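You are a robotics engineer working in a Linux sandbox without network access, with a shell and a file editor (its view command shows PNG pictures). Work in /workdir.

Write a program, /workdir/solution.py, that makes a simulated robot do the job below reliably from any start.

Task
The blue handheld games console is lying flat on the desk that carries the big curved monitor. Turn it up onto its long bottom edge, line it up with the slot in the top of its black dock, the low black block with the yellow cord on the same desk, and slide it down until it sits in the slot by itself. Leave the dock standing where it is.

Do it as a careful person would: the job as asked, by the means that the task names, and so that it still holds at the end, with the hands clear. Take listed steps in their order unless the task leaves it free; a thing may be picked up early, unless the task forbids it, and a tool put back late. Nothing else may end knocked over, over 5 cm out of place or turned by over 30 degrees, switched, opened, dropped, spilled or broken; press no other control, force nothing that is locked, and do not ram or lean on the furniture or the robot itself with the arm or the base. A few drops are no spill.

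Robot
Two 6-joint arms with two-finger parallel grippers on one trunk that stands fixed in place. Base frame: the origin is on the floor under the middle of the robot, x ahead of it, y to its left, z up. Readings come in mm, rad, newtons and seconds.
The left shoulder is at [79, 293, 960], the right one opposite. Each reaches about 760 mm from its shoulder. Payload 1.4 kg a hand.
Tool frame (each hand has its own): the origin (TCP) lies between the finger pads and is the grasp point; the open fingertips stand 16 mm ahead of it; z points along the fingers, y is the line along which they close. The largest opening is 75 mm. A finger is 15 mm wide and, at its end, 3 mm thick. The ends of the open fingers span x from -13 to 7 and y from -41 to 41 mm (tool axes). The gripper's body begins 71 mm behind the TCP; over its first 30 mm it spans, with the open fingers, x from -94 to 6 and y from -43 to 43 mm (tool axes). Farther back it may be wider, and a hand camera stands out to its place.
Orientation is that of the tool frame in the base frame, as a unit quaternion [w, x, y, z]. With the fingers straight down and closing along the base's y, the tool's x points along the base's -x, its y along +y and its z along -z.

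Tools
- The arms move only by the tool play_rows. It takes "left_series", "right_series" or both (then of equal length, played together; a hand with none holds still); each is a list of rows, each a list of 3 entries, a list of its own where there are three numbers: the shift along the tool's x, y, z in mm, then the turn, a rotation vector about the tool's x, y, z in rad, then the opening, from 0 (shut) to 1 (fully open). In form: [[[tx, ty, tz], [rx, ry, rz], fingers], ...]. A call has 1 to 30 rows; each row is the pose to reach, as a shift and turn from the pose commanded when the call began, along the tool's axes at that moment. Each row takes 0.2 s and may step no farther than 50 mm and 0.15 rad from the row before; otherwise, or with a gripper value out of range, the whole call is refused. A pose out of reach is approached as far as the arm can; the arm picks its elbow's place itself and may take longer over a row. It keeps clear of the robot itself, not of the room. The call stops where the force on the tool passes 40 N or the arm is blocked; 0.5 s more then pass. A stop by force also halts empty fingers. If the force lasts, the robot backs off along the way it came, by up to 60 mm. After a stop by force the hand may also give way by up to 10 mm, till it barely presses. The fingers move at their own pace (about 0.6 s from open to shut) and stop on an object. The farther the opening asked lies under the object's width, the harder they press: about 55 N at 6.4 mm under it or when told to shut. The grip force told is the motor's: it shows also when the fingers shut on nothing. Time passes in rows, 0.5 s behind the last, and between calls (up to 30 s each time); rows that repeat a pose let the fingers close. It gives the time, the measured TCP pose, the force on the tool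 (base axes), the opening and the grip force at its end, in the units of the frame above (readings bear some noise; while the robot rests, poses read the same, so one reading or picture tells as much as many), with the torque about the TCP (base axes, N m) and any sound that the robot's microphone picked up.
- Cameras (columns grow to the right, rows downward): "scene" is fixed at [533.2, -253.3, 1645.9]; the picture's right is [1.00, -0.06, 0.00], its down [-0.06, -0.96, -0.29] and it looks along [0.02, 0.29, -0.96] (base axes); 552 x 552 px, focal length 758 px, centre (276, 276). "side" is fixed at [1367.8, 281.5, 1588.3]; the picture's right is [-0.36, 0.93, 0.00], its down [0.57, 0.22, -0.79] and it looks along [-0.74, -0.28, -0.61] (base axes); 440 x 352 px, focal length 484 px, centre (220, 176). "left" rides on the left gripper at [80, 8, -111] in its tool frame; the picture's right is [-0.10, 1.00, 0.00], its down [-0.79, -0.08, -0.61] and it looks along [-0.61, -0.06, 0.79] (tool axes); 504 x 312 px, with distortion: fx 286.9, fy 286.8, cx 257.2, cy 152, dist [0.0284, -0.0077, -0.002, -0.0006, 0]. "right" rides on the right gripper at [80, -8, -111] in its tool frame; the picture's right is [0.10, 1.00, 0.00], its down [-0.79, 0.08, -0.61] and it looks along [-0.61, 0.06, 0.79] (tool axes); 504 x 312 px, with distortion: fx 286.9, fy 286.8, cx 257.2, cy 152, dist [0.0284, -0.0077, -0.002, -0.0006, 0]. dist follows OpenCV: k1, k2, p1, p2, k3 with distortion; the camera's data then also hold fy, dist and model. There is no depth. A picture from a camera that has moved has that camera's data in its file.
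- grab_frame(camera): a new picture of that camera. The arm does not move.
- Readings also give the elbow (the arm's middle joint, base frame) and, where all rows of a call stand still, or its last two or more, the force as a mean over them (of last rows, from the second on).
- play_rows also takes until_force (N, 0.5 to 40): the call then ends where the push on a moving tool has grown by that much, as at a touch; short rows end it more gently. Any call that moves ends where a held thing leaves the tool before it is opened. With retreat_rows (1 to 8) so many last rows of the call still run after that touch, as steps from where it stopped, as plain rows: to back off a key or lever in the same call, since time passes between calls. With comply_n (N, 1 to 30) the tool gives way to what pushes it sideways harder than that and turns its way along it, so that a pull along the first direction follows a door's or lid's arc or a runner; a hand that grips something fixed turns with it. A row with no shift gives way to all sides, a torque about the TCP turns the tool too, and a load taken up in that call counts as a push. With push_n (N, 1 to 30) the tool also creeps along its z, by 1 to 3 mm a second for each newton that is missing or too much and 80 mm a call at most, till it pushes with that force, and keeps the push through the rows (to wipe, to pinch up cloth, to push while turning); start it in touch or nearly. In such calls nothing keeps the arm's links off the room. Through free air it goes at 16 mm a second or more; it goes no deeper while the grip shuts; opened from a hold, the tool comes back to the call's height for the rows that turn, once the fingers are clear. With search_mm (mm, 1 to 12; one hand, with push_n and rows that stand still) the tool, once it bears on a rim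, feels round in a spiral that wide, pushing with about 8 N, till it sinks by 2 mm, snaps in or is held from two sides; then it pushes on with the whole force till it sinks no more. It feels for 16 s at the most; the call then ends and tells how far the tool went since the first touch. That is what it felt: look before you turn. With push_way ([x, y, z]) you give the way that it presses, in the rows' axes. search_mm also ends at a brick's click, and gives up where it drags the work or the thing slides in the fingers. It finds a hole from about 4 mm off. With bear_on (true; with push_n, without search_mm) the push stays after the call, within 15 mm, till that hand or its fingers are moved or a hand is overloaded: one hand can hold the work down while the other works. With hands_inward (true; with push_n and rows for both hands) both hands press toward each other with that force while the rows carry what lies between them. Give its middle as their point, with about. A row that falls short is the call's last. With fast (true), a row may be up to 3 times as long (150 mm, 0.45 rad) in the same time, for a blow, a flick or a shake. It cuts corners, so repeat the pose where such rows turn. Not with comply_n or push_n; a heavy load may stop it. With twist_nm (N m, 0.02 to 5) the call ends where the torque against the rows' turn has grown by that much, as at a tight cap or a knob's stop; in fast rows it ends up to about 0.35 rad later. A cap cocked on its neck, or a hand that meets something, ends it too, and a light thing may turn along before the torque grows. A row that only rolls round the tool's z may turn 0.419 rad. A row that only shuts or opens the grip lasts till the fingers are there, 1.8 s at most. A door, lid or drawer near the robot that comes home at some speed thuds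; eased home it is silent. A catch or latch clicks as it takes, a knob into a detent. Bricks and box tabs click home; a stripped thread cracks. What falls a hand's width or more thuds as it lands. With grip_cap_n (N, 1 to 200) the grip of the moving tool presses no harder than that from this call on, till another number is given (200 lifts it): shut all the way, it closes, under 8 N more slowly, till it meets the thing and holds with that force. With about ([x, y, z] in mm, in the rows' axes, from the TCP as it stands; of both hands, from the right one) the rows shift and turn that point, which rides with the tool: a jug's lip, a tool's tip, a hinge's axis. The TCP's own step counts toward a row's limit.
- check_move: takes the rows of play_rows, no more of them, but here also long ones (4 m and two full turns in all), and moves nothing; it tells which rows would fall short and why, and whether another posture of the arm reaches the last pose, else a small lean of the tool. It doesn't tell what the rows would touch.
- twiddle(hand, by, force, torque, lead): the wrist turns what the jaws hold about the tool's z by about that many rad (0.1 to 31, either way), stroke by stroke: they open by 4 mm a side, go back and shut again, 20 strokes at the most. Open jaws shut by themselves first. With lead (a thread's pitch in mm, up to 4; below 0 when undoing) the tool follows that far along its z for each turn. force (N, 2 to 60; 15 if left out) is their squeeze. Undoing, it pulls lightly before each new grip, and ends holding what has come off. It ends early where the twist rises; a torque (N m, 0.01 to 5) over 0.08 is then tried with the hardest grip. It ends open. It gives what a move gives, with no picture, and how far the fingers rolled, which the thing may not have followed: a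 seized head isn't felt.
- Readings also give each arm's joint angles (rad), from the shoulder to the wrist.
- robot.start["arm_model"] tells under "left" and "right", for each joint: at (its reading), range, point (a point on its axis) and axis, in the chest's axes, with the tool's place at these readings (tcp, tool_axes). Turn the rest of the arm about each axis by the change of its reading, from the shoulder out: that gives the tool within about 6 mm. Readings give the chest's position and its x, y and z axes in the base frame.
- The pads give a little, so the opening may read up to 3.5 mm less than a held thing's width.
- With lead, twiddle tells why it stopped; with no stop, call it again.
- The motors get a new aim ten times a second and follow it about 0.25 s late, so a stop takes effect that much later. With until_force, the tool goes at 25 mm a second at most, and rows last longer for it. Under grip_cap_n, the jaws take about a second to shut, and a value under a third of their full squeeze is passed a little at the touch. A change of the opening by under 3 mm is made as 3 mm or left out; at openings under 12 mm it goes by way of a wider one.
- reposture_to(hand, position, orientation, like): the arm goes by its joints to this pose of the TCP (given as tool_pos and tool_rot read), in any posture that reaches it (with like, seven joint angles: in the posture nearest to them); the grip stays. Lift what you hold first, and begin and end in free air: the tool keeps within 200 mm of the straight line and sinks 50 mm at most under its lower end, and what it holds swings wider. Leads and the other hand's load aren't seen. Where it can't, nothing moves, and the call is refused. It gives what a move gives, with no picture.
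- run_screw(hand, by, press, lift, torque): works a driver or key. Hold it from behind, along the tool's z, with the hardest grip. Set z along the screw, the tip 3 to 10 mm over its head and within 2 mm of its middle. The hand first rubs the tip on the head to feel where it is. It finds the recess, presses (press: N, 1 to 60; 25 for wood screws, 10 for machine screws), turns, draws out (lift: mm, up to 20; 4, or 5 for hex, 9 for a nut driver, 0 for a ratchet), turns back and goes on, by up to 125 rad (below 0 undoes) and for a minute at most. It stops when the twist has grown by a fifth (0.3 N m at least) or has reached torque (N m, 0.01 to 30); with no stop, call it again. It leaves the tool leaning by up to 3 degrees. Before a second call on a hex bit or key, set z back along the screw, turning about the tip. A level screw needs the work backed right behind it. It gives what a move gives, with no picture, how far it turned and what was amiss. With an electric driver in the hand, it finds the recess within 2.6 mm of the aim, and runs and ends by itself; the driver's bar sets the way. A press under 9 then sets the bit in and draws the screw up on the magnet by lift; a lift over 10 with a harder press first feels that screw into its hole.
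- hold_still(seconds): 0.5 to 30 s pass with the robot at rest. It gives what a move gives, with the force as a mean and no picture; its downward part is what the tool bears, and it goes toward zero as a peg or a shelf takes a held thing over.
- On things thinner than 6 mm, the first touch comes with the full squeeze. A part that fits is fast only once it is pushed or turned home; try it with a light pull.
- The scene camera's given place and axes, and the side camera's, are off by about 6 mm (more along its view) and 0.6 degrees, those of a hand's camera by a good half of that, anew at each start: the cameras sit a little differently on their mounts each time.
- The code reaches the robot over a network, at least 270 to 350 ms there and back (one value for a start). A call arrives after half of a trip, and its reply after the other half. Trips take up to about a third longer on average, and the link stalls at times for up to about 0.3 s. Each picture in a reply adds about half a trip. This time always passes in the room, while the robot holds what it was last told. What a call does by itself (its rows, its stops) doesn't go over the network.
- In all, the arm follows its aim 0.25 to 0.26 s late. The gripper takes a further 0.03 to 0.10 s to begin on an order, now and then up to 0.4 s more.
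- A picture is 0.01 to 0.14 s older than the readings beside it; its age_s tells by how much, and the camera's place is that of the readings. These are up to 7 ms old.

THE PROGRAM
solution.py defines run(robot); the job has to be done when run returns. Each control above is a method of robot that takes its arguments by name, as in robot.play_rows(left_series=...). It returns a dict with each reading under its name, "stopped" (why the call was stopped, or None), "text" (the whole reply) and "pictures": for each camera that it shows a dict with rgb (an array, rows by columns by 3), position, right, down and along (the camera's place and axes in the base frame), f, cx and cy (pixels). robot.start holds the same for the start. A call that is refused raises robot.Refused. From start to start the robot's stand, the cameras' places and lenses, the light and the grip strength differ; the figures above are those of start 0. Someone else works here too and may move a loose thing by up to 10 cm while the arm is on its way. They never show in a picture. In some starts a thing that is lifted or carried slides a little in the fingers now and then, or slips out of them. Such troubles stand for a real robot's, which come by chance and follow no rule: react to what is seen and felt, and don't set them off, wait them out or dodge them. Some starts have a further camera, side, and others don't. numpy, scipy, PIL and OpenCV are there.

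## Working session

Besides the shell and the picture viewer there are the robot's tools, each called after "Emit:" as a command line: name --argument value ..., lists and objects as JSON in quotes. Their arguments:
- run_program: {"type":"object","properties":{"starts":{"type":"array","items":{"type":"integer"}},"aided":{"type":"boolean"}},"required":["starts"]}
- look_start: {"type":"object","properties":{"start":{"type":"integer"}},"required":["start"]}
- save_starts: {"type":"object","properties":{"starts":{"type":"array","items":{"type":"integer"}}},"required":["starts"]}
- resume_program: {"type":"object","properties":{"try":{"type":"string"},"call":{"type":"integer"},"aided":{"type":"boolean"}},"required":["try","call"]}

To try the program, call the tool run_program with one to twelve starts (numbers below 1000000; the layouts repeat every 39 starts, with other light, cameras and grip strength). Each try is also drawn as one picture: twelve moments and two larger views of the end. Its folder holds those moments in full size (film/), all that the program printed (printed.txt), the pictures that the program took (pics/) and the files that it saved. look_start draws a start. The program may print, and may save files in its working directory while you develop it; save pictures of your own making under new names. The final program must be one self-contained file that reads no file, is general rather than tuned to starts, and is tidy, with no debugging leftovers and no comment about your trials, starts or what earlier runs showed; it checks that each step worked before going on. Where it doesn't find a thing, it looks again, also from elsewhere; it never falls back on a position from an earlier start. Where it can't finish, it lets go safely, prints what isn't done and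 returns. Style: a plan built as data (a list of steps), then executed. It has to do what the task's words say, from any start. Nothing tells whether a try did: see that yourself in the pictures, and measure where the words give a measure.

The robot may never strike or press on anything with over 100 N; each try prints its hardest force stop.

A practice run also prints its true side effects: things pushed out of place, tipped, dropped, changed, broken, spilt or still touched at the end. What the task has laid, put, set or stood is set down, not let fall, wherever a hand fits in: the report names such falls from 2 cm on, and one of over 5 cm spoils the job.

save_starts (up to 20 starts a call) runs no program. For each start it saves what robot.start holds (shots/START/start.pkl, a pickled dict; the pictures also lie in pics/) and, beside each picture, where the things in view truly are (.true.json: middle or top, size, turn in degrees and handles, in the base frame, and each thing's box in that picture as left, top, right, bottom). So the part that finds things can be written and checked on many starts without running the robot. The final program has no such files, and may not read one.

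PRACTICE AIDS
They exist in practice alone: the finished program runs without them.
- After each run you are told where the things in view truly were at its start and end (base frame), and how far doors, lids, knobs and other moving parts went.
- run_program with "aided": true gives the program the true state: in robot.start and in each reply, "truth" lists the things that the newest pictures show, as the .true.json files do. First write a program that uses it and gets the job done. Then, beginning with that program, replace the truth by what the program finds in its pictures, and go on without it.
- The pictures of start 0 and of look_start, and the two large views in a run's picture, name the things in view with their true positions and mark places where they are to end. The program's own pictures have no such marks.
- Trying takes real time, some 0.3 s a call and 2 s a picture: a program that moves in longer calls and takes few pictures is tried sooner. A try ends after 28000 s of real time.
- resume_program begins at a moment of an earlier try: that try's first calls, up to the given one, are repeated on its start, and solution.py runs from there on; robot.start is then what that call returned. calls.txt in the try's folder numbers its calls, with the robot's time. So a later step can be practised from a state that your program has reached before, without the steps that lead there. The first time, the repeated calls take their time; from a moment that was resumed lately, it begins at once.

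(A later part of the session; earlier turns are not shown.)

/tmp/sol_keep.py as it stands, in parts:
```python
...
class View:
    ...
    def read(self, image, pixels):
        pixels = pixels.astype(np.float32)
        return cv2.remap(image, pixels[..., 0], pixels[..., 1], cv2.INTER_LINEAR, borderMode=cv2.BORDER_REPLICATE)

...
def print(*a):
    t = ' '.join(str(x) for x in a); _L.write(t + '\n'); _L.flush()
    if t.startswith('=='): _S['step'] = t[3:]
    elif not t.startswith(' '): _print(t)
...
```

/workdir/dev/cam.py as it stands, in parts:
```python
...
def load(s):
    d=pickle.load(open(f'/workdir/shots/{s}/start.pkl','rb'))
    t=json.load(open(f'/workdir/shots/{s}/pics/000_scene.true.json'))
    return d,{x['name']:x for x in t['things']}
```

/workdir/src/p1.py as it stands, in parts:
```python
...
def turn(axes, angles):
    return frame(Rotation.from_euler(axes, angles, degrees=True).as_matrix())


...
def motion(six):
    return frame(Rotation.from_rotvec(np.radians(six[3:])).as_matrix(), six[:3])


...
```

```bash
cd /workdir && cat > dev/off.py <<'EOF'
import sys,pickle,numpy as np
exec(open('/workdir/src/p1.py').read())
np.set_printoptions(precision=1,suppress=True,linewidth=200)
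U=turn('z',28)[:3,:3]
for run in sys.argv[2:]:
    _,M=pickle.load(open(f'/workdir/runs/{run}/moves.pkl','rb'))
    C=None;out=[]
    for m in M:
        if m['hand']!='right':continue
        C=(m['before'] if C is None else C)@motion(m['six'])
        e=Rotation.from_matrix(m['after'][:3,:3]@C[:3,:3].T).as_rotvec()
        out.append(f"{m['step'][:9]:9s} cmd {U.T@(m['before'][:3,:3]@m['six'][:3])} moved {U.T@(m['after']-m['before'])[:3,3]} off {U.T@(m['after']-C)[:3,3]} rot {U.T@np.degrees(e)} F {U.T@np.array(m['right_contact_force'])} gap {m['right_finger_gap']} {m['stopped'] or ''}")
    print(run);print('\n'.join(out[-int(sys.argv[1]):]))
EOF
python dev/off.py 100 012_start12; python dev/off.py 7 012_start1[3-9] 2>&1 | head -0; for s in 13 14 15 16 17 19 20 22 23; do python dev/off.py 6 012_start$s; done
```

```text
012_start12
park      cmd [  14.3 -185.7 -159.8] moved [  15.  -187.8 -156.1] off [ 0.7 -2.2  3.7] rot [-0.6 -0.5 -0.4] F [-1.1  2.8  2.3] gap 75.0 
approach  cmd [107.9  24.5 -32.6] moved [107.3  22.6 -32.1] off [-0.  -4.8  4.3] rot [-0.8 -0.1 -0.6] F [-0.4 -1.2  2.8] gap 75.0 
approach  cmd [  22.   -17.2 -102.2] moved [  23.   -10.8 -103.7] off [ 1.  -0.1  3. ] rot [-0.4  0.2 -0.1] F [-0.4  0.2  1.9] gap 75.0 
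approach  cmd [-1.  -6.4  1.5] moved [-1.  -5.   0.1] off [1.  1.4 1.7] rot [-0.2 -0.1  0.1] F [0.1 1.4 1.2] gap 75.0 
take hold cmd [47.7 46.4 -4.9] moved [46.  43.1 -2. ] off [-0.7 -1.9  4.5] rot [-0.4 -0.   0.3] F [-1.9 -0.4  3.8] gap 75.0 
take hold cmd [ 1.6  3.3 -2.9] moved [ 1.1  2.6 -4.2] off [-1.2 -2.7  3.2] rot [-0.4  0.2 -0. ] F [-2.2 -1.2  3.7] gap 75.0 
take hold cmd [0.5 0.7 1.3] moved [1.7 0.2 0.3] off [ 0.1 -3.2  2.2] rot [-0.3  0.  -0.3] F [-1.3 -0.5  3.5] gap 75.0 
take hold cmd [ 5.8 -1.8  1.9] moved [ 3.  -0.6 -1.9] off [-2.8 -1.9 -1.6] rot [ 0.   0.2 -0.1] F [-1.2 -0.5 -1.8] gap 75.0 
take hold cmd [ 2.8 -1.3  3.8] moved [ 1.2  0.4 -0.9] off [-4.4 -0.3 -6.3] rot [0.5 0.8 0.1] F [-0.5  0.3 -3.5] gap 75.0 
take hold cmd [ 1.6 -1.6  4.7] moved [ 3.1 -1.8  6.3] off [-2.8 -0.5 -4.7] rot [0.5 0.6 0.3] F [ 0.2 -0.5 -2.9] gap 75.0 
take hold cmd [-1.2  0.4  6.9] moved [-3.6  1.3 -1. ] off [ -5.2   0.3 -12.6] rot [ 1.   1.9 -0.3] F [ 1.7 -1.  -6.7] gap 34.0 
take hold cmd [0. 0. 0.] moved [2.2 1.  8. ] off [-2.9  1.3 -4.6] rot [0.5 0.3 0.2] F [-0.1  0.2 -2.1] gap 17.9 
turn it u cmd [ 9.7 12.2 41.3] moved [ 4.8 13.5 30.2] off [ -7.6   2.3 -15.6] rot [ 1.4  2.8 -0.3] F [ 4.5 -1.7 -4.7] gap 17.9 
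turn it u cmd [ 4.8 -1.3 11.1] moved [-2.4  0.4  0.4] off [-14.3   3.6 -26.5] rot [ 2.1  5.2 -0.7] F [ 2.9 -1.2 -3.2] gap 17.9 
turn it u cmd [29.2 39.  27.1] moved [17.4 39.7 28.1] off [-23.2   3.  -26.6] rot [1.3 6.  0.6] F [-5.6  0.5 -1.2] gap 17.9 
turn it u cmd [11.8 -0.7 -1. ] moved [11.7 -0.3  3.3] off [-23.3   3.5 -23.6] rot [0.8 5.9 1.3] F [-4.9 -0.  -1.8] gap 17.9 
turn it u cmd [ 0.1 -0.4 -4.3] moved [ 1.1  0.1 -4. ] off [-22.8   4.1 -23.4] rot [0.8 6.  1.6] F [-2.5  0.1 -2.2] gap 17.9 
bring it  cmd [59.9 42.7 12.1] moved [57.1 34.4 14.3] off [-25.2  -2.7 -26.8] rot [ 0.2  6.2 -0.5] F [-12.2   0.1  -1.2] gap 17.9 
bring it  cmd [ 2.8  8.3 -2.2] moved [ 2.3  7.8 -3. ] off [-25.7  -3.2 -27.8] rot [-0.1  6.5 -0.9] F [-12.1   0.3  -0.6] gap 17.9 
bring it  cmd [0.4 0.5 0.8] moved [0.9 1.2 0.2] off [-25.2  -2.4 -28.4] rot [-0.   6.7 -0.5] F [-3.1  0.2 -2.8] gap 17.9 
bring it  cmd [-0.4 26.7 33.5] moved [-1.4 27.  22.5] off [-22.   -2.1 -39.2] rot [-0.4  7.   0.4] F [ 5.   0.2 -5.1] gap 17.9 
bring it  cmd [ 1.  -0.3 11. ] moved [-1.7 -0.1  7.1] off [-23.3  -1.9 -43.2] rot [-0.2  7.4  0.2] F [ 2.5 -0.6 -5.3] gap 17.9 
bring it  cmd [ 2.6 -0.1  3.9] moved [-2.2 -0.4 -0.1] off [-27.5  -2.1 -47.5] rot [-0.1  8.6  0. ] F [ 1.9 -0.3 -5.2] gap 17.9 
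bring it  cmd [ 5.3 -0.6  4.2] moved [ 4.5 -0.7  4.6] off [-27.6  -2.2 -47.9] rot [0.  8.9 0. ] F [-1.  -0.7 -5. ] gap 17.9 
line it u cmd [-4.5 49.2 -2.2] moved [-2.5 46.5  1.8] off [-26.1  -4.9 -43.1] rot [-0.8  8.6  0.8] F [ 0.8 -0.1 -3.7] gap 17.9 
line it u cmd [-2.   2.6 -4. ] moved [0.1 2.4 0.4] off [-24.6  -5.2 -38.5] rot [-1.1  8.1  0.5] F [ 1.9 -0.2 -3.4] gap 17.9 
line it u cmd [-2.1  0.2 -4.4] moved [ 0.6  0.8 -0.9] off [-22.5  -4.7 -34.7] rot [-1.3  7.2  0.2] F [ 4.5  1.1 -3.5] gap 17.9 
line it u cmd [-3.5  8.9 -9.6] moved [-2.1  9.3 -1.4] off [-22.4  -4.6 -26.4] rot [-1.   6.2  0.4] F [-5.4 -0.8 -1.2] gap 17.9 
line it u cmd [-1.4 -0.4 -8.2] moved [ -1.4  -0.3 -10.5] off [-23.3  -4.6 -28.6] rot [-1.1  6.5  0.4] F [-6.5 -2.2 -2.1] gap 17.9 
line it u cmd [ 0.  -0.1  2.3] moved [-0.   0.1  0.2] off [-23.1  -4.4 -30.7] rot [-1.1  6.7  0.3] F [-0.6 -0.9 -2.3] gap 17.9 
slide it  cmd [ -0.1  -0.7 -14.1] moved [ 2.9  0.3 -7.1] off [-21.8  -3.7 -23.8] rot [-1.   6.2  0.4] F [-0.3 -0.5 -1. ] gap 17.9 
slide it  cmd [-2.9 -0.9 -7. ] moved [-1.8 -0.8 -6.5] off [-21.4  -3.7 -23.1] rot [-0.9  6.1  0.3] F [ 1.4 -0.1 -0.6] gap 17.9 
slide it  cmd [ -1.5  -1.6 -14.4] moved [ -1.   -0.5 -14.6] off [-22.3  -2.8 -23.2] rot [-0.9  6.3  0.4] F [ 1.1  1.6 -1.4] gap 17.9 
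slide it  cmd [ 7.2 -1.4 -6.4] moved [ 4.1 -0.5 -9.5] off [-26.1  -1.9 -27.1] rot [-1.1  6.5  0.6] F [-8.3 -1.6 -0.6] gap 17.9 
slide it  cmd [ 3.2 -1.   3.1] moved [ 3.6 -0.4  2.5] off [-25.3  -1.3 -28.1] rot [-1.   6.5  0.7] F [-4.2 -1.4 -1.3] gap 17.9 
slide it  cmd [-2.5 -1.  -7.3] moved [ 0.7 -0.2 -2.2] off [-22.9  -0.6 -22.7] rot [-0.7  5.7  0.6] F [ 0.1  0.8 -2.3] gap 17.9 
let go    cmd [-6.  0. -6.] moved [9.7 1.4 5.5] off [ -7.8   0.6 -10.7] rot [-0.3  2.5  0.6] F [ 5.7  0.7 -1.2] gap 26.8 
let go    cmd [-45.    0.3   0. ] moved [-38.1  -2.4   1.4] off [-1.  -2.5 -7.3] rot [-0.2  1.1  0.5] F [ 8.1  0.2 -3.1] gap 26.8 
let go    cmd [-50.3 -49.7  40.1] moved [-49.3 -46.6  43.5] off [ 1.1  0.3 -2.8] rot [ 0.1  0.4 -0.2] F [ 7.2  1.5 -2.2] gap 74.5 
012_start13
slide it  cmd [-3.7  0.7 -3.7] moved [-3.8  0.  -5.6] off [-14.3  -0.3 -37.6] rot [-3.   8.8  1.2] F [ 2.   1.1 -2.2] gap 17.9 
slide it  cmd [0.2 0.7 1.9] moved [-0.2  0.5 -0.2] off [-14.4  -0.5 -39.8] rot [-3.1  8.9  1.1] F [-1. -0. -2.] gap 17.9 
slide it  cmd [-1.4  1.8 -6. ] moved [-1.2  0.4 -1.1] off [-15.2  -2.2 -34.9] rot [-3.3  8.3  1. ] F [-5.2 -1.5 -0.5] gap 17.9 
let go    cmd [-6.   0.1 -6. ] moved [ 9.7  5.  10.3] off [ -0.4   2.3 -17.8] rot [-2.2  4.5  1.1] F [ 1.2 -0.9  0.7] gap 27.0 
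let go    cmd [-45.    0.4  -0. ] moved [-40.2   0.6   1.5] off [  4.2   1.5 -12.8] rot [-2.1  3.4  1.3] F [ 9.8  2.7 -4.4] gap 27.0 
let go    cmd [-50.5 -49.6  39.9] moved [-51.3 -45.9  40.4] off [ 6.7  5.4 -7.5] rot [-1.5  3.1  0.4] F [ 4.6  3.6 -2. ] gap 74.9 
012_start14
slide it  cmd [-2.6  0.2 -8.6] moved [ 3.3  0.2 -1.6] off [-16.2  -3.2 -15.6] rot [-0.9  4.4  1. ] F [-2.8 -0.3 -0.9] gap 17.7 
slide it  cmd [-5.9 -0.3 -7.4] moved [ 0.3  1.1 -1.2] off [-10.5  -2.1  -9. ] rot [-0.4  3.   1. ] F [-1.7 -1.1  1.2] gap 17.7 
slide it  cmd [-6.4 -0.1 -5.2] moved [-0.6  1.1  0.1] off [-4.9 -1.  -3.4] rot [0.  1.2 1.1] F [-2.6 -2.  -0.1] gap 17.7 
let go    cmd [-6.   0.1 -6. ] moved [-0.4  0.1 -2.6] off [ 0.6 -1.1  0.2] rot [0.2 0.3 0.4] F [ 5.4  1.3 -0.2] gap 26.8 
let go    cmd [-45.    0.5   0. ] moved [-47.1  -0.3  -8.7] off [-1.5 -2.3 -8.3] rot [-0.3  1.2  0.2] F [ 2.4 -0.6 -2.8] gap 26.8 
let go    cmd [-50.6 -49.4  40. ] moved [-51.3 -47.6  41.2] off [-1.2 -0.5 -5.8] rot [-0.5  0.8 -0.3] F [ 7.5  1.9 -2.5] gap 74.9 
012_start15
slide it  cmd [-3.5  1.8 -5.7] moved [ 1.2  2.3 -0.4] off [-16.3  -1.5 -14.1] rot [-0.7  4.1  0.9] F [-1.4 -0.1  0.4] gap 17.8 
slide it  cmd [-5.1  1.3 -5.8] moved [-0.   1.5 -0.9] off [-11.6  -1.5  -8.8] rot [-0.5  3.   0.6] F [-4.2 -1.1  0.4] gap 17.8 
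slide it  cmd [-5.7  0.6 -5.2] moved [-0.2  0.5  0.1] off [-6.4 -1.7 -3.3] rot [-0.3  1.8  0.2] F [-0.2 -0.6  1.1] gap 17.8 
let go    cmd [-6.   0.1 -6. ] moved [-1.1  0.8 -7.1] off [-1.6 -1.  -4.2] rot [-0.1  0.8  0.4] F [ 3.9  0.3 -0.7] gap 26.6 
let go    cmd [-45.    0.9  -0. ] moved [-45.4   1.   -5. ] off [-2.1 -1.2 -8.5] rot [-0.2  1.1  0.2] F [ 6.2  1.1 -1.4] gap 26.6 
let go    cmd [-51. -49.  40.] moved [-51.8 -46.4  42.4] off [-2.   1.5 -4.9] rot [-0.   1.  -0.1] F [ 7.8  2.8 -1.7] gap 75.1 
012_start16
slide it  cmd [-1.5 -0.5 -1.5] moved [-0.1 -0.5 -0.1] off [-80.4 -70.1 -26.4] rot [0.6 9.2 4.1] F [-3.  -0.1 -2.3] gap 17.7 
slide it  cmd [-1.4  0.  -1.4] moved [-1.9 -0.6 -1.2] off [-81.2 -70.8 -26. ] rot [0.5 9.4 3.9] F [-3.   0.3 -1.1] gap 17.7 
slide it  cmd [-1.3  0.7 -8.6] moved [ 2.2  0.7 -4.1] off [-79.2 -70.7 -21.4] rot [0.6 8.6 3.9] F [-7.9 -1.4  0.4] gap 17.7 
let go    cmd [-6.  0. -6.] moved [9.2 1.5 6.6] off [-65.  -69.6  -8. ] rot [1.1 5.6 3.8] F [ 2.3  0.3 -0.7] gap 26.7 
let go    cmd [-45.   0.   0.] moved [-40.1  -0.8  -0.1] off [-60.3 -73.3  -3.7] rot [1.4 4.4 3.8] F [ 4.4 -0.2 -2.2] gap 26.7 
let go    cmd [-50. -50.  40.] moved [-48.5 -47.3  42.9] off [-52.7 -75.1   2.1] rot [1.6 3.5 3.3] F [ 7.1  1.1 -2.7] gap 75.0 
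012_start17
slide it  cmd [ 4.2  0.5 -4.5] moved [ 1.   0.2 -6.2] off [-51.1 -33.3 -63.8] rot [-10.1  16.1   3.4] F [-8.6 -2.7 -2.5] gap 17.8 
slide it  cmd [3.2 0.3 1.7] moved [3.  0.6 1.7] off [-50.7 -32.6 -64.6] rot [-10.4  16.1   3.6] F [-9.6 -2.5 -2.6] gap 17.8 
slide it  cmd [ 0.1 -0.1 -8.2] moved [ 4.4  2.4 -3.3] off [-48.7 -31.4 -60.2] rot [-10.2  15.2   3.4] F [-2.7 -1.1 -1. ] gap 17.8 
let go    cmd [-6.  0. -6.] moved [8.7 2.1 4.7] off [-35.8 -30.9 -48.3] rot [-9.3 11.9  3.2] F [ 6.6  2.7 -1.8] gap 26.8 
let go    cmd [-45.    0.3  -0. ] moved [-40.   -1.5   5.3] off [-31.8 -35.9 -34. ] rot [-9.4 10.7  2.9] F [ 7.8  2.2 -2.2] gap 26.8 
let go    cmd [-50.3 -49.6  40.1] moved [-51.8 -44.7  39.7] off [-25.1 -28.6 -15.7] rot [-9.1 10.6  2.4] F [ 5.7  2.  -1.2] gap 75.0 
012_start19
slide it  cmd [ 0.7 -1.2 -0.7] moved [ 0.3 -0.6 -1.6] off [-25.   -2.4 -30.6] rot [-1.2  6.8  0.6] F [-7.7 -0.9 -2.3] gap 17.8 
slide it  cmd [ 0.5 -2.9  0.7] moved [ 0.8 -1.8  0.4] off [-24.7  -1.2 -30.9] rot [-1.1  7.   0.8] F [-3.9 -0.9 -1.8] gap 17.8 
slide it  cmd [-2.2 -1.  -8.2] moved [ 1.1 -0.3 -3.9] off [-22.4  -0.6 -26.3] rot [-0.9  6.1  1.1] F [-13.3  -3.7   0.1] gap 17.8 
let go    cmd [-6.  0. -6.] moved [11.7  1.1  8.9] off [ -5.4   0.2 -10.8] rot [-0.3  2.   0.6] F [ 3.8  0.8 -1.2] gap 26.7 
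let go    cmd [-45.    0.3   0. ] moved [-40.1  -1.7   1.3] off [-0.5 -2.3 -8. ] rot [-0.2  1.1  0.2] F [ 7.7  2.3 -3.3] gap 26.7 
let go    cmd [-50.3 -49.6  40. ] moved [-51.  -45.8  41.8] off [-0.3  1.5 -5.1] rot [ 0.   0.9 -0.3] F [ 5.5  1.2 -2. ] gap 74.9 
012_start20
slide it  cmd [-0.3  1.9 -5.6] moved [0.1 0.6 0.8] off [-16.3  -0.  -22.2] rot [-0.3  4.3  0.6] F [-5.3 -0.9 -1.6] gap 17.9 
slide it  cmd [-0.6  1.5 -6.5] moved [-0.   0.1 -0.1] off [-16.2  -1.4 -15.8] rot [-0.4  4.   0.6] F [-2.2 -0.2  0.2] gap 17.9 
slide it  cmd [-0.7  1.6 -6.3] moved [ 2.3  1.1 -1.4] off [-13.7  -1.9 -10.8] rot [-0.3  3.2  0.4] F [-4.6 -1.6  0.2] gap 17.9 
let go    cmd [-6. -0. -6.] moved [6.4 1.9 4.2] off [-1.6 -0.  -0.3] rot [-0.2  0.5  0.3] F [2.8 0.9 0.2] gap 27.0 
let go    cmd [-45.   -0.1   0. ] moved [-45.5  -1.1  -7.2] off [-2.1 -1.2 -7.1] rot [-0.3  1.1  0.3] F [ 7.3  0.7 -4. ] gap 27.0 
let go    cmd [-49.9 -50.1  40.1] moved [-47.8 -48.5  40.5] off [ 1.   0.2 -5.5] rot [-0.1  0.6 -0.1] F [ 3.   0.3 -2.1] gap 74.9 
012_start22
slide it  cmd [-4.1  1.3 -6.1] moved [ 1.7  1.3 -0.7] off [-122.5 -137.8  -70.8] rot [-16.6  39.3  16.1] F [-7.9 -2.9 -0.3] gap 17.8 
slide it  cmd [-5.9  0.2 -5.5] moved [-0.2  1.   0.3] off [-122.  -139.9  -63.2] rot [-16.3  38.1  15.8] F [ 1.7 -0.7 -0.3] gap 17.8 
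slide it  cmd [-5.8 -0.  -5.6] moved [-0.5  0.3 -1.2] off [-121.7 -142.5  -56.9] rot [-16.1  36.8  15.3] F [-0.8 -0.8  0.2] gap 17.8 
let go    cmd [-6. -0. -6.] moved [-3.8  0.5 -6.4] off [-124.7 -145.   -55.4] rot [-16.1  36.5  15.4] F [ 3.2  1.  -0.6] gap 26.7 
let go    cmd [-45.   -0.1   0. ] moved [-45.3   1.4  -4.4] off [-135.3 -158.4  -35.3] rot [-16.2  36.9  15.5] F [ 4.5  1.7 -2.4] gap 26.7 
let go    cmd [-49.9 -50.1  40. ] moved [-50.2 -48.5  42.3] off [-114.4 -170.1   20.8] rot [-15.9  36.6  15.3] F [ 4.9  2.6 -2.5] gap 74.5 
012_start23
slide it  cmd [ 1.8 -1.6 -1.8] moved [ 3.1 -1.1 -1.6] off [-32.6 -23.7 -59.8] rot [-8.9 14.5  3.5] F [-11.5  -2.8  -1.1] gap 17.8 
slide it  cmd [-1.2 -1.8 -0.7] moved [-1.1 -1.4 -0.6] off [-32.6 -23.6 -59.2] rot [-9.  14.6  3.5] F [-7.5 -1.5 -1.4] gap 17.8 
slide it  cmd [-1.3  0.3 -7.9] moved [ 1.1 -0.7 -3.4] off [-32.3 -25.9 -54.8] rot [-8.9 13.8  3.4] F [-7.  -1.2 -1.2] gap 17.8 
let go    cmd [-6.  0. -6.] moved [11.5  1.9  8.3] off [-16.4 -25.4 -39.3] rot [-8.4  9.9  2.8] F [ 6.3  1.2 -0.6] gap 26.8 
let go    cmd [-45.    0.1   0. ] moved [-41.7  -0.1   1.7] off [-13.9 -28.3 -30.2] rot [-8.2  9.2  2.6] F [ 6.3  1.  -2.7] gap 26.8 
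let go    cmd [-50.1 -49.9  40. ] moved [-49.4 -48.9  40.2] off [ -5.8 -25.1 -14. ] rot [-8.1  9.1  2.3] F [ 6.3  1.3 -3.3] gap 74.5 
```

```bash
cd /workdir && for s in 16 17 22 23; do python dev/off.py 100 012_start$s | head -22 | cut -c1-250; done
```

```text
012_start16
park      cmd [189.  174.9 -59.5] moved [188.6 173.1 -60.9] off [-0.5 -1.8 -1.4] rot [-0.1  0.2 -0.3] F [ 4.4 -2.9 -0.9] gap 75.0 
approach  cmd [107.3  27.6 -27.6] moved [109.3  25.6 -21.3] off [ 1.3 -3.6  4. ] rot [-0.9 -0.4 -0.5] F [-0.1 -0.6  4.5] gap 75.0 
approach  cmd [ 12.3 -15.6 -97.2] moved [ 13.2 -12.5 -97.7] off [ 2.7 -2.   3.9] rot [-0.8  0.5 -0.1] F [-1.5  1.6  6.5] gap 75.0 
take hold cmd [36.6 45.2 -1.2] moved [ 0.3 -0.1  0. ] off [-33.6 -47.4   4.1] rot [0.6 0.8 1.4] F [-0.8  1.1  2.5] gap 75.0 
take hold cmd [36.3 45.3 -1.2] moved [20.9 26.3 -2. ] off [-50.2 -65.6   3.3] rot [1.6 1.5 2.6] F [ 0.1  0.3 -0.4] gap 75.0 
take hold cmd [15.5 19.1  0.8] moved [10.4 11.9 -1.4] off [-56.  -72.    1.2] rot [2.3 2.7 3.3] F [ 0.7 -1.3 -2. ] gap 75.0 
take hold cmd [12.8  6.4  5. ] moved [10.6  7.1  0.6] off [-58.4 -70.8  -3.6] rot [2.4 3.7 3.4] F [-2.   0.6 -0.2] gap 75.0 
take hold cmd [ 2.3 -0.7  4.4] moved [ 3.9 -2.3  4.9] off [-56.5 -72.5  -3.3] rot [2.1 3.7 3.6] F [ 0.1 -0.3 -2.4] gap 75.0 
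take hold cmd [-1.6  1.6 -0.5] moved [0. 0. 0.] off [-55.  -74.2  -2.6] rot [1.8 3.8 3.7] F [ 0.7  0.2 -3. ] gap 75.0 
take hold cmd [-1.3  1.   8.3] moved [-2.4  1.5  0.9] off [-55.7 -74.1  -9.9] rot [2.4 5.1 3.7] F [ 1.4 -1.3 -8.2] gap 33.8 
take hold cmd [0. 0. 0.] moved [2.3 0.6 7.7] off [-53.4 -73.5  -2.2] rot [2.5 3.9 4. ] F [ 1.4 -0.3 -3.8] gap 17.7 
turn it u cmd [ 9.1 13.3 42.4] moved [ 3.7 13.7 32.4] off [-56.9 -74.5 -12.1] rot [3.  5.8 3.3] F [ 3.  -2.  -6.2] gap 17.7 
turn it u cmd [ 5.5 -0.4 10. ] moved [-0.6  0.4  1.1] off [-61.9 -73.9 -21.5] rot [3.6 7.9 2.6] F [ 1.1 -0.9 -4. ] gap 17.7 
turn it u cmd [34.5 37.4 27. ] moved [24.4 40.9 31.5] off [-69.9 -70.6 -19.2] rot [3.4 8.4 4.3] F [-4.3 -0.2 -3.2] gap 17.7 
turn it u cmd [10.1 -3.6 -4.5] moved [ 9.  -3.2 -5.2] off [-71.2 -69.3 -21.7] rot [2.9 9.1 5.1] F [-4.9 -0.1 -1.9] gap 17.7 
turn it u cmd [ 1.1 -0.4  0.7] moved [ 0.  -0.4  0.6] off [-72.2 -69.2 -22. ] rot [2.4 9.3 4.9] F [-1.7 -0.4 -1.6] gap 17.7 
bring it  cmd [67.2 47.3  3.1] moved [66.8 41.3  5.6] off [-75.1 -69.7 -28.7] rot [2.1 9.2 3.1] F [-7.6  0.3 -2.1] gap 17.7 
bring it  cmd [ 0.4  6.  -2.5] moved [ 0.1  5.4 -3.6] off [-76.1 -70.2 -29.6] rot [1.9 9.7 3. ] F [-6.  -0.3 -1.9] gap 17.7 
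bring it  cmd [0.2 0.7 1.1] moved [0.4 0.3 0.4] off [-75.8 -70.7 -30.3] rot [ 1.8 10.   3.1] F [-3.  -0.2 -2.7] gap 17.7 
bring it  cmd [ 0.7 25.5 34.8] moved [-0.3 24.6 25.1] off [-72.2 -72.8 -38.9] rot [ 1.2 10.4  3.9] F [ 3.2  0.2 -4.7] gap 17.7 
bring it  cmd [1.  0.9 9.7] moved [-2.9  1.   4.7] off [-74.3 -72.9 -43.9] rot [ 1.3 11.2  4. ] F [ 9.5 -1.  -6. ] gap 17.7 
012_start17
park      cmd [ 174.7   67.9 -142.2] moved [ 173.8   64.5 -137.4] off [-0.9 -3.4  4.8] rot [-0.6 -0.3 -0.4] F [ 0.3 -0.3  3.1] gap 75.0 
approach  cmd [155.3 114.2 -33.6] moved [157.7 115.1 -30.5] off [ 2.1 -3.3  6.9] rot [-0.1 -0.7 -0.1] F [-2.5  0.3  3.4] gap 75.0 
approach  cmd [ 14.4 -15.3 -90.3] moved [ 11.9 -10.3 -80.9] off [ 0.6  1.5 16.4] rot [-3.5  2.2 -0.2] F [-1.1  1.5  3.9] gap 75.0 
approach  cmd [ 2.6 -5.  -9.4] moved [ 1.  -1.8 -1.2] off [-1.4  4.1 24.8] rot [-6.3  4.8 -0. ] F [-1.8  1.2  2.1] gap 75.0 
take hold cmd [ 37.2  44.3 -11.8] moved [17.7 17.  -3.3] off [-21.5 -24.1  25.2] rot [-7.8  6.5  1. ] F [-2.4 -0.1  3.6] gap 75.0 
take hold cmd [19.5 27.3 -8.5] moved [ 8.4  8.8 -3.6] off [-33.7 -43.1  24.1] rot [-8.7  8.   1.7] F [-1.9  1.   3.8] gap 75.0 
take hold cmd [11.1 18.6 -4.9] moved [ 6.8  7.7 -0.5] off [-38.9 -54.   24.1] rot [-9.3  9.2  2.6] F [-1.1 -0.3  3.7] gap 75.0 
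take hold cmd [12.4  8.7 -3. ] moved [13.9  8.8 -2.9] off [-38.1 -53.5  20.8] rot [-9.5  9.6  2.6] F [-2.5  0.3  2.9] gap 75.0 
take hold cmd [-1.  -0.5  8.3] moved [-4.1  0.4 -2.9] off [-39.7 -51.4  10.1] rot [-9.2 10.6  2.8] F [ 0.6 -0.6 -2.9] gap 33.8 
take hold cmd [0. 0. 0.] moved [3.  0.5 9.4] off [-36.8 -50.9  19.5] rot [-8.7  9.2  3.2] F [ 1.1 -0.  -1.5] gap 17.8 
turn it u cmd [ 6.3 17.3 42.6] moved [ 2.5 17.6 28.9] off [-34.2 -43.8   3.2] rot [-8.4 10.6  2.6] F [ 2.6 -1.4 -6.1] gap 17.8 
turn it u cmd [ 3.8 -0.3 13.7] moved [-1.8  0.3  4.3] off [-37.1 -41.1  -6.4] rot [-8.2 13.1  2.5] F [ 4.  -0.6 -7.2] gap 17.8 
turn it u cmd [31.7 37.1 23.8] moved [16.7 37.9 20.2] off [-46.8 -34.7 -21.7] rot [-8.  15.1  3.9] F [-2.6 -1.3 -1.4] gap 17.8 
turn it u cmd [15.  -0.8  3.6] moved [13.  -1.6  3.4] off [-47.2 -33.7 -25.5] rot [-8.4 15.9  4.4] F [-11.6  -2.3  -1.1] gap 17.8 
turn it u cmd [2.  0.8 0.2] moved [3.8 1.5 1.4] off [-45.4 -32.7 -25. ] rot [-8.6 16.   4.5] F [-0.3 -0.5 -2.6] gap 17.8 
bring it  cmd [69.4 44.   0.8] moved [68.7 40.8  2.1] off [-45.4 -28.4 -49.2] rot [-9.5 16.1  3.2] F [-14.4  -1.3  -1.4] gap 17.8 
bring it  cmd [ 0.7  3.2 -1.3] moved [ 0.1  1.7 -1.7] off [-46.4 -30.  -50.4] rot [-9.8 16.4  2.7] F [-12.1  -0.8  -1.6] gap 17.8 
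bring it  cmd [0.6 1.5 0.4] moved [0.1 2.  0. ] off [-46.9 -29.4 -51.3] rot [-9.5 16.6  3.1] F [-1.7  1.1 -1.6] gap 17.8 
bring it  cmd [-0.1 23.  35.6] moved [-7.8 17.5 13.6] off [-44.9 -29.  -75.1] rot [-10.2  18.4   3.3] F [-5.2  0.2 -5.4] gap 17.8 
bring it  cmd [ 7.6  5.5 22. ] moved [ 9.4  5.7 24.6] off [-35.9 -24.4 -74.4] rot [-10.4  18.2   3.3] F [ 4.2  2.5 -6. ] gap 17.8 
bring it  cmd [-1.7 -0.2 -2.6] moved [-1.2  0.3  0.1] off [-36.3 -24.5 -71.3] rot [-10.6  18.    3.4] F [ 9.1  1.4 -4.4] gap 17.8 
012_start22
park      cmd [163.9 163.7 -58.4] moved [163.2 161.7 -59. ] off [-0.7 -2.  -0.6] rot [ 0.   0.4 -0.1] F [ 2.3 -3.1  0.2] gap 75.1 
approach  cmd [ 93.4  94.4 -28.6] moved [ 97.4  92.8 -21.9] off [ 2.9 -3.5  5.3] rot [-0.5 -0.6  0.2] F [-0.5 -0.2  5.2] gap 75.1 
approach  cmd [ 13.3  -7.8 -92.2] moved [  7.4  -2.1 -72.1] off [-2.   1.5 25.6] rot [-3.2  2.8  0.5] F [-1.1  0.3  5.8] gap 75.1 
approach  cmd [  5.9  -5.7 -20.1] moved [ 1.1 -0.9 -2.7] off [-7.7  5.3 43.1] rot [-5.4  5.7  1.2] F [ 0.4 -0.9  3.7] gap 75.1 
take hold cmd [ 38.4  42.5 -18.6] moved [ 6.9  4.2 -0.5] off [-41.6 -33.6  53.2] rot [-6.6  8.9  1.7] F [ 0.  -0.6  3. ] gap 75.1 
take hold cmd [ 31.5  38.3 -18.1] moved [ 8.   6.5 -1. ] off [-68.4 -66.1  60.7] rot [-7.9 11.8  2.9] F [-1.6 -1.1  2.9] gap 75.1 
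take hold cmd [ 23.5  31.8 -17.1] moved [ 3.3  3.4 -2.2] off [-92.8 -94.9  65.9] rot [-9.1 14.9  4.1] F [-1.3 -0.1  4.4] gap 75.1 
take hold cmd [ 25.7  26.9 -13.2] moved [ 7.5  5.2 -3.5] off [-114.9 -115.8   64.1] rot [-10.3  17.3   5.3] F [-0.6 -0.5  2.5] gap 75.1 
take hold cmd [18.2 21.7 -9.7] moved [ 9.7  5.7 -0.9] off [-126.8 -130.8   62.9] rot [-11.8  19.3   6.6] F [-2.5 -0.4  3.1] gap 75.1 
take hold cmd [ 8.5 16.  -8.8] moved [ 2.5  1.6 -1.4] off [-136.5 -145.1   63.4] rot [-12.8  21.4   7.6] F [-1.2  0.1  1.7] gap 75.1 
take hold cmd [ 6.2 15.  -5.8] moved [ 1.8  2.2 -2.4] off [-143.9 -157.5   60.5] rot [-13.1  23.8   8.6] F [-1.5  1.2  2.7] gap 75.1 
take hold cmd [ 4.3 12.8 -3.4] moved [1.5 2.5 1. ] off [-148.9 -167.2   59.6] rot [-13.6  26.    9.8] F [-0.3 -1.3  1.5] gap 75.1 
take hold cmd [ 2.8 10.3 -4.4] moved [2.1 1.7 0.6] off [-152.3 -175.6   60.2] rot [-14.2  28.   11.1] F [-1.3 -0.8  2.4] gap 75.1 
take hold cmd [ 0.5  8.9 -4.3] moved [0.8 0.  0. ] off [-155.2 -184.7   61.2] rot [-14.8  29.9  12.5] F [-1.3 -1.1  3.5] gap 75.1 
take hold cmd [-0.3  8.8 -4.3] moved [ 1.2  1.2 -0.9] off [-157.2 -192.8   61.4] rot [-15.3  32.1  13.5] F [-1.2 -1.3  2.7] gap 75.1 
take hold cmd [-1.5  7.7 -3.4] moved [1.  0.6 0.6] off [-158.  -200.4   63.1] rot [-15.8  34.2  14.6] F [-0.7 -0.3  4.3] gap 75.1 
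take hold cmd [-2.2  7.2 13.5] moved [-2.1  3.6 -3.1] off [-151.6 -201.7   48. ] rot [-15.2  37.1  15.6] F [ 1.3 -0.7 -4. ] gap 33.5 
take hold cmd [0. 0. 0.] moved [ 6.8  1.1 18.5] off [-144.8 -200.6   66.5] rot [-15.7  33.7  15.4] F [ 0.2 -0.2  1.9] gap 17.8 
turn it u cmd [ 0.5  7.9 36.2] moved [-1.2  8.9 23.8] off [-126.8 -192.5   58.6] rot [-16.1  35.2  15.4] F [ 2.5 -0.6 -4.4] gap 17.8 
turn it u cmd [ 1.6 -1.  12.4] moved [-3.3  0.3  3.3] off [-123.7 -188.6   51.7] rot [-15.9  37.4  15.4] F [ 2.6 -0.4 -5.4] gap 17.8 
turn it u cmd [34.3 40.8 28.3] moved [16.6 41.2 20.2] off [-121.9 -169.2   17.6] rot [-14.9  40.5  17.4] F [-3.2 -1.5 -0.9] gap 17.8 
012_start23
park      cmd [ 192.9   76.6 -109.6] moved [ 193.1   73.7 -106. ] off [ 0.2 -2.9  3.6] rot [-0.6 -0.1 -0.5] F [-0.9 -0.9  3.8] gap 75.0 
approach  cmd [138.9  67.1 -31.7] moved [140.2  69.8 -30.2] off [ 1.2 -0.7  3.3] rot [-0.2 -0.2  0.1] F [-2.6  1.3  3.5] gap 75.0 
approach  cmd [  1.4 -19.9 -87.5] moved [  3.  -17.7 -77. ] off [ 3.2  1.3 13.9] rot [-3.2  2.1  0.1] F [-1.9  1.3  4. ] gap 75.0 
approach  cmd [ -1.6  -2.2 -10.5] moved [-0.4 -0.7 -1.3] off [ 4.   2.2 23.2] rot [-6.1  4.4  0.5] F [-2.5  1.1  5.8] gap 75.0 
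take hold cmd [39.1 51.4 -8.3] moved [21.  22.9 -4.2] off [-14.8 -26.4  18.9] rot [-7.2  5.1  1.1] F [-1.4 -0.6  3.2] gap 75.0 
take hold cmd [18.1 28.5 -4.1] moved [15.4 18.8 -1.1] off [-18.2 -36.   16.7] rot [-7.9  5.9  1.7] F [-1.5 -0.8  2.1] gap 75.0 
take hold cmd [ 2.7  9.8 -3. ] moved [ 0.7  3.7 -1.1] off [-20.6 -42.3  17. ] rot [-8.4  6.9  2.2] F [-0.7  0.2  2.8] gap 75.0 
take hold cmd [ 9.3  2.2 -1.3] moved [ 9.8  1.6 -0.3] off [-20.3 -42.6  16.5] rot [-8.2  7.4  2.3] F [-2.   0.1  3.4] gap 75.0 
take hold cmd [-0.5  0.6 -1. ] moved [ 1.  -0.3  0. ] off [-18.9 -43.7  17.4] rot [-7.9  7.7  2.4] F [-2.1  0.2  3.4] gap 75.0 
take hold cmd [-1.5  0.9 -1. ] moved [ 0.  -0.1 -2.1] off [-17.5 -44.9  16.3] rot [-7.7  8.1  2.5] F [-2.6  0.7  5.9] gap 75.0 
take hold cmd [-1.9  0.3  9.1] moved [-3.2  1.7  0.6] off [-17.5 -42.5   8.2] rot [-7.6  9.   2.7] F [ 1.1 -1.3 -3.8] gap 34.2 
take hold cmd [0. 0. 0.] moved [1.5 1.  8.9] off [-16.  -41.5  17.1] rot [-7.8  7.4  3.2] F [-0.  -1.1 -1.1] gap 17.8 
turn it u cmd [ 6.4 15.9 41.4] moved [ 4.  15.2 29.7] off [-13.6 -36.1   3.2] rot [-7.3  9.   2.7] F [ 1.  -1.3 -6.7] gap 17.8 
turn it u cmd [ 2.4  0.7 11.7] moved [-3.2  1.2  2. ] off [-17.3 -34.1  -6.7] rot [-6.9 11.   2.1] F [ 2.   0.1 -6.1] gap 17.8 
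turn it u cmd [32.3 35.7 25.7] moved [16.5 38.9 22.6] off [-28.5 -26.1 -19.5] rot [-6.8 13.5  3.8] F [-7.7 -0.4 -2.8] gap 17.8 
turn it u cmd [15.8 -3.2  3.1] moved [12.9 -2.9  1.1] off [-30.1 -24.2 -24.6] rot [-7.2 14.5  4.5] F [-4.5 -1.6 -2.2] gap 17.8 
turn it u cmd [ 2.9 -0.3  2. ] moved [3.9 0.4 2.1] off [-28.5 -22.9 -25. ] rot [-6.8 14.5  4.4] F [-2.9 -1.2 -1.5] gap 17.8 
bring it  cmd [71.9 45.8  0.6] moved [70.7 39.7  3.3] off [-29.8 -22.  -45.8] rot [-7.8 14.8  2.8] F [-12.6  -1.8  -1.1] gap 17.8 
bring it  cmd [ 1.2  6.2 -2.7] moved [ 1.8  4.2 -2.7] off [-30.  -24.2 -47.1] rot [-8.  15.   2.6] F [-2.2 -0.4 -2.7] gap 17.8 
bring it  cmd [-0.6  1.9  0. ] moved [-0.1  1.2  0. ] off [-29.5 -24.9 -47.3] rot [-8.2 15.1  2.6] F [-2.9 -1.2 -0.5] gap 17.8 
bring it  cmd [-0.1 27.7 34.3] moved [-5.4 26.2 17.8] off [-26.5 -21.5 -66.3] rot [-8.4 16.4  3.4] F [11.5  1.5 -5.4] gap 17.8 
```

```bash
cd /workdir && python - <<'EOF'
import pickle,numpy as np
np.set_printoptions(precision=2,suppress=True,linewidth=200)
for s in (16,17,22,23,12):
    model,M=pickle.load(open(f'runs/012_start{s}/moves.pkl','rb'))
    print('start',s)
    if s==16: print(np.array(model['right']['range']).T)
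    for m in M:
        if m['hand']=='right' and m['step'] in('approach','take hold'):
            t=m['text']
            print(m['step'][:4],np.array(m['right_joint angles']),m['after'][:3,3].round(), t.split('\n')[0][:260] if 'short' in t or 'reach' in t else '')
print(M[5]['text'])
EOF
```

```text
start 16
[[-2.58 -1.54  0.    0.03 -1.54  0.03 -2.06]
 [ 3.02  2.06  0.    3.05  1.54  3.11  2.06]]
appr [-0.14  0.56  0.    2.33 -0.75  0.83  0.69] [ 484. -227.  837.] 
appr [-0.22  1.3   0.    2.   -1.52  0.55  1.22] [ 502. -232.  739.] 
take [-0.22  1.3   0.    2.   -1.52  0.55  1.22] [ 502. -232.  739.] clock: 24.3
take [-0.13  1.3   0.    2.   -1.53  0.65  1.23] [ 508. -199.  737.] clock: 25.9
take [-0.08  1.3   0.    1.99 -1.53  0.7   1.23] [ 512. -184.  736.] clock: 27.4
take [-0.05  1.3   0.    1.99 -1.53  0.76  1.24] [ 518. -173.  736.] 
take [-0.05  1.29  0.    1.98 -1.53  0.76  1.24] [ 522. -173.  741.] 
take [-0.05  1.29  0.    1.98 -1.53  0.76  1.24] [ 522. -173.  741.] clock: 31.6
take [-0.05  1.27  0.    2.   -1.51  0.77  1.25] [ 520. -173.  742.] 
take [-0.04  1.26  0.    2.   -1.53  0.76  1.26] [ 521. -171.  750.] 
start 17
appr [ 0.14  0.6   0.    2.34 -0.89  1.06  0.88] [ 486. -127.  834.] 
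appr [ 0.06  1.2   0.    2.1  -1.51  0.85  1.24] [ 501. -131.  753.] clock: 20.5
appr [ 0.06  1.22  0.    2.08 -1.52  0.84  1.26] [ 502. -132.  752.] clock: 21.6
take [ 0.12  1.25  0.    2.02 -1.53  0.89  1.29] [ 510. -109.  748.] clock: 24.2
take [ 0.15  1.28  0.    1.99 -1.53  0.93  1.31] [514. -97. 745.] clock: 25.5
take [ 0.17  1.29  0.    1.97 -1.53  0.95  1.32] [516. -87. 744.] clock: 26.8
take [ 0.21  1.32  0.    1.92 -1.53  1.01  1.34] [524. -73. 741.] 
take [ 0.21  1.32  0.    1.93 -1.53  1.01  1.35] [520. -74. 738.] 
take [ 0.21  1.31  0.    1.93 -1.55  1.    1.37] [523. -72. 748.] 
start 22
appr [ 0.01  0.49  0.    2.54 -0.95  0.94  0.78] [ 442. -174.  837.] 
appr [-0.03  1.02  0.    2.42 -1.51  0.85  1.  ] [ 450. -173.  765.] clock: 20.2
appr [-0.03  1.04  0.    2.4  -1.53  0.84  1.01] [ 451. -173.  763.] clock: 21.6
take [-0.01  1.04  0.    2.39 -1.53  0.86  1.03] [ 455. -166.  762.] clock: 24.1
take [ 0.02  1.05  0.    2.36 -1.52  0.87  1.03] [ 459. -157.  761.] clock: 25.4
take [ 0.03  1.06  0.    2.35 -1.52  0.89  1.04] [ 461. -152.  759.] clock: 26.4
take [ 0.06  1.09  0.    2.33 -1.53  0.92  1.06] [ 465. -144.  755.] clock: 28.3
take [ 0.09  1.1   0.    2.3  -1.53  0.94  1.07] [ 471. -134.  754.] clock: 29.6
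take [ 0.1   1.1   0.    2.29 -1.53  0.95  1.08] [ 472. -132.  753.] clock: 30.7
take [ 0.1   1.11  0.    2.28 -1.53  0.96  1.1 ] [ 473. -129.  751.] clock: 32.5
take [ 0.11  1.11  0.    2.27 -1.53  0.96  1.1 ] [ 473. -126.  752.] clock: 33.5
take [ 0.12  1.11  0.    2.27 -1.53  0.97  1.1 ] [ 474. -124.  752.] clock: 34.6
take [ 0.12  1.11  0.    2.27 -1.53  0.97  1.1 ] [ 475. -123.  752.] clock: 36.2
take [ 0.12  1.12  0.    2.27 -1.53  0.98  1.1 ] [ 475. -122.  751.] clock: 37.2
take [ 0.13  1.12  0.    2.26 -1.53  0.98  1.11] [ 476. -121.  752.] clock: 38.4
take [ 0.14  1.11  0.    2.27 -1.51  1.    1.12] [ 472. -118.  749.] clock: 41.1
take [ 0.14  1.09  0.    2.27 -1.56  0.99  1.15] [ 478. -114.  767.] 
start 23
appr [ 0.01  0.6   0.    2.31 -0.82  0.94  0.79] [ 492. -175.  832.] 
appr [-0.1   1.21  0.    2.1  -1.52  0.71  1.23] [ 502. -189.  755.] clock: 21.6
appr [-0.1   1.22  0.    2.09 -1.52  0.7   1.23] [ 502. -190.  754.] clock: 22.8
take [-0.02  1.25  0.    2.05 -1.53  0.78  1.27] [ 510. -160.  750.] clock: 25.8
take [ 0.05  1.26  0.    2.02 -1.53  0.84  1.3 ] [ 515. -136.  749.] clock: 27.2
take [ 0.06  1.26  0.    2.02 -1.53  0.85  1.3 ] [ 514. -132.  748.] clock: 28.5
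take [ 0.07  1.28  0.    1.98 -1.53  0.87  1.33] [ 522. -126.  747.] 
take [ 0.07  1.29  0.    1.97 -1.53  0.87  1.33] [ 523. -126.  747.] 
take [ 0.07  1.29  0.    1.97 -1.53  0.87  1.33] [ 523. -126.  745.] 
take [ 0.07  1.28  0.    1.99 -1.53  0.87  1.32] [ 519. -126.  746.] 
take [ 0.07  1.27  0.    1.99 -1.55  0.86  1.33] [ 520. -124.  755.] 
start 12
appr [-0.15  0.57  0.    2.33 -0.74  0.83  0.68] [ 485. -231.  831.] 
appr [-0.21  1.27  0.    1.97 -1.34  0.58  1.12] [ 511. -230.  728.] 
appr [-0.22  1.28  0.    1.96 -1.35  0.57  1.12] [ 512. -235.  728.] 
take [-0.05  1.32  0.    1.9  -1.41  0.74  1.21] [ 532. -175.  726.] 
take [-0.04  1.33  0.    1.89 -1.42  0.76  1.22] [ 532. -172.  721.] 
take [-0.04  1.34  0.    1.89 -1.43  0.76  1.22] [ 534. -171.  722.] 
take [-0.04  1.34  0.    1.87 -1.39  0.76  1.21] [ 537. -170.  720.] 
take [-0.04  1.34  0.    1.86 -1.38  0.76  1.21] [ 538. -170.  719.] 
take [-0.04  1.32  0.    1.86 -1.38  0.76  1.21] [ 541. -170.  725.] 
take [-0.04  1.31  0.    1.89 -1.36  0.77  1.21] [ 537. -170.  724.] 
take [-0.04  1.3   0.    1.89 -1.39  0.77  1.22] [ 539. -168.  732.] 
clock: 21.3
left_tool_pos: [496.7, 187.0, 926.6]
left_tool_rot: [0.172, 0.358, 0.914, -0.082]
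left_contact_force: [0.1, -0.4, -3.4]
left_ft_torque: [0.02, -0.03, 0.04]
left_finger_gap: 0.0
left_finger_force: 39.8
left_joint angles: [0.22, 0.557, 0.0, 1.319, 0.942, 1.358, -0.49]
left_elbow: [215.8, 265.1, 1183.9]
right_tool_pos: [510.6, -230.0, 727.5]
right_tool_rot: [0.289, 0.224, 0.734, 0.573]
right_contact_force: [-0.5, 0.0, 1.9]
right_ft_torque: [-0.01, 0.11, 0.02]
right_finger_gap: 75.0
right_finger_force: 0.0
right_joint angles: [-0.206, 1.271, 0.0, 1.969, -1.342, 0.583, 1.122]
right_elbow: [327.1, -356.0, 1037.8]
right joints allow a turn about the tool's z of: [0.873, -1.745]
chest position: [0.0, -0.1, 960.1]
chest axes: [[1.0, 0.0, 0.0], [0.0, 1.0, 0.0], [0.0, 0.0, 1.0]]
```

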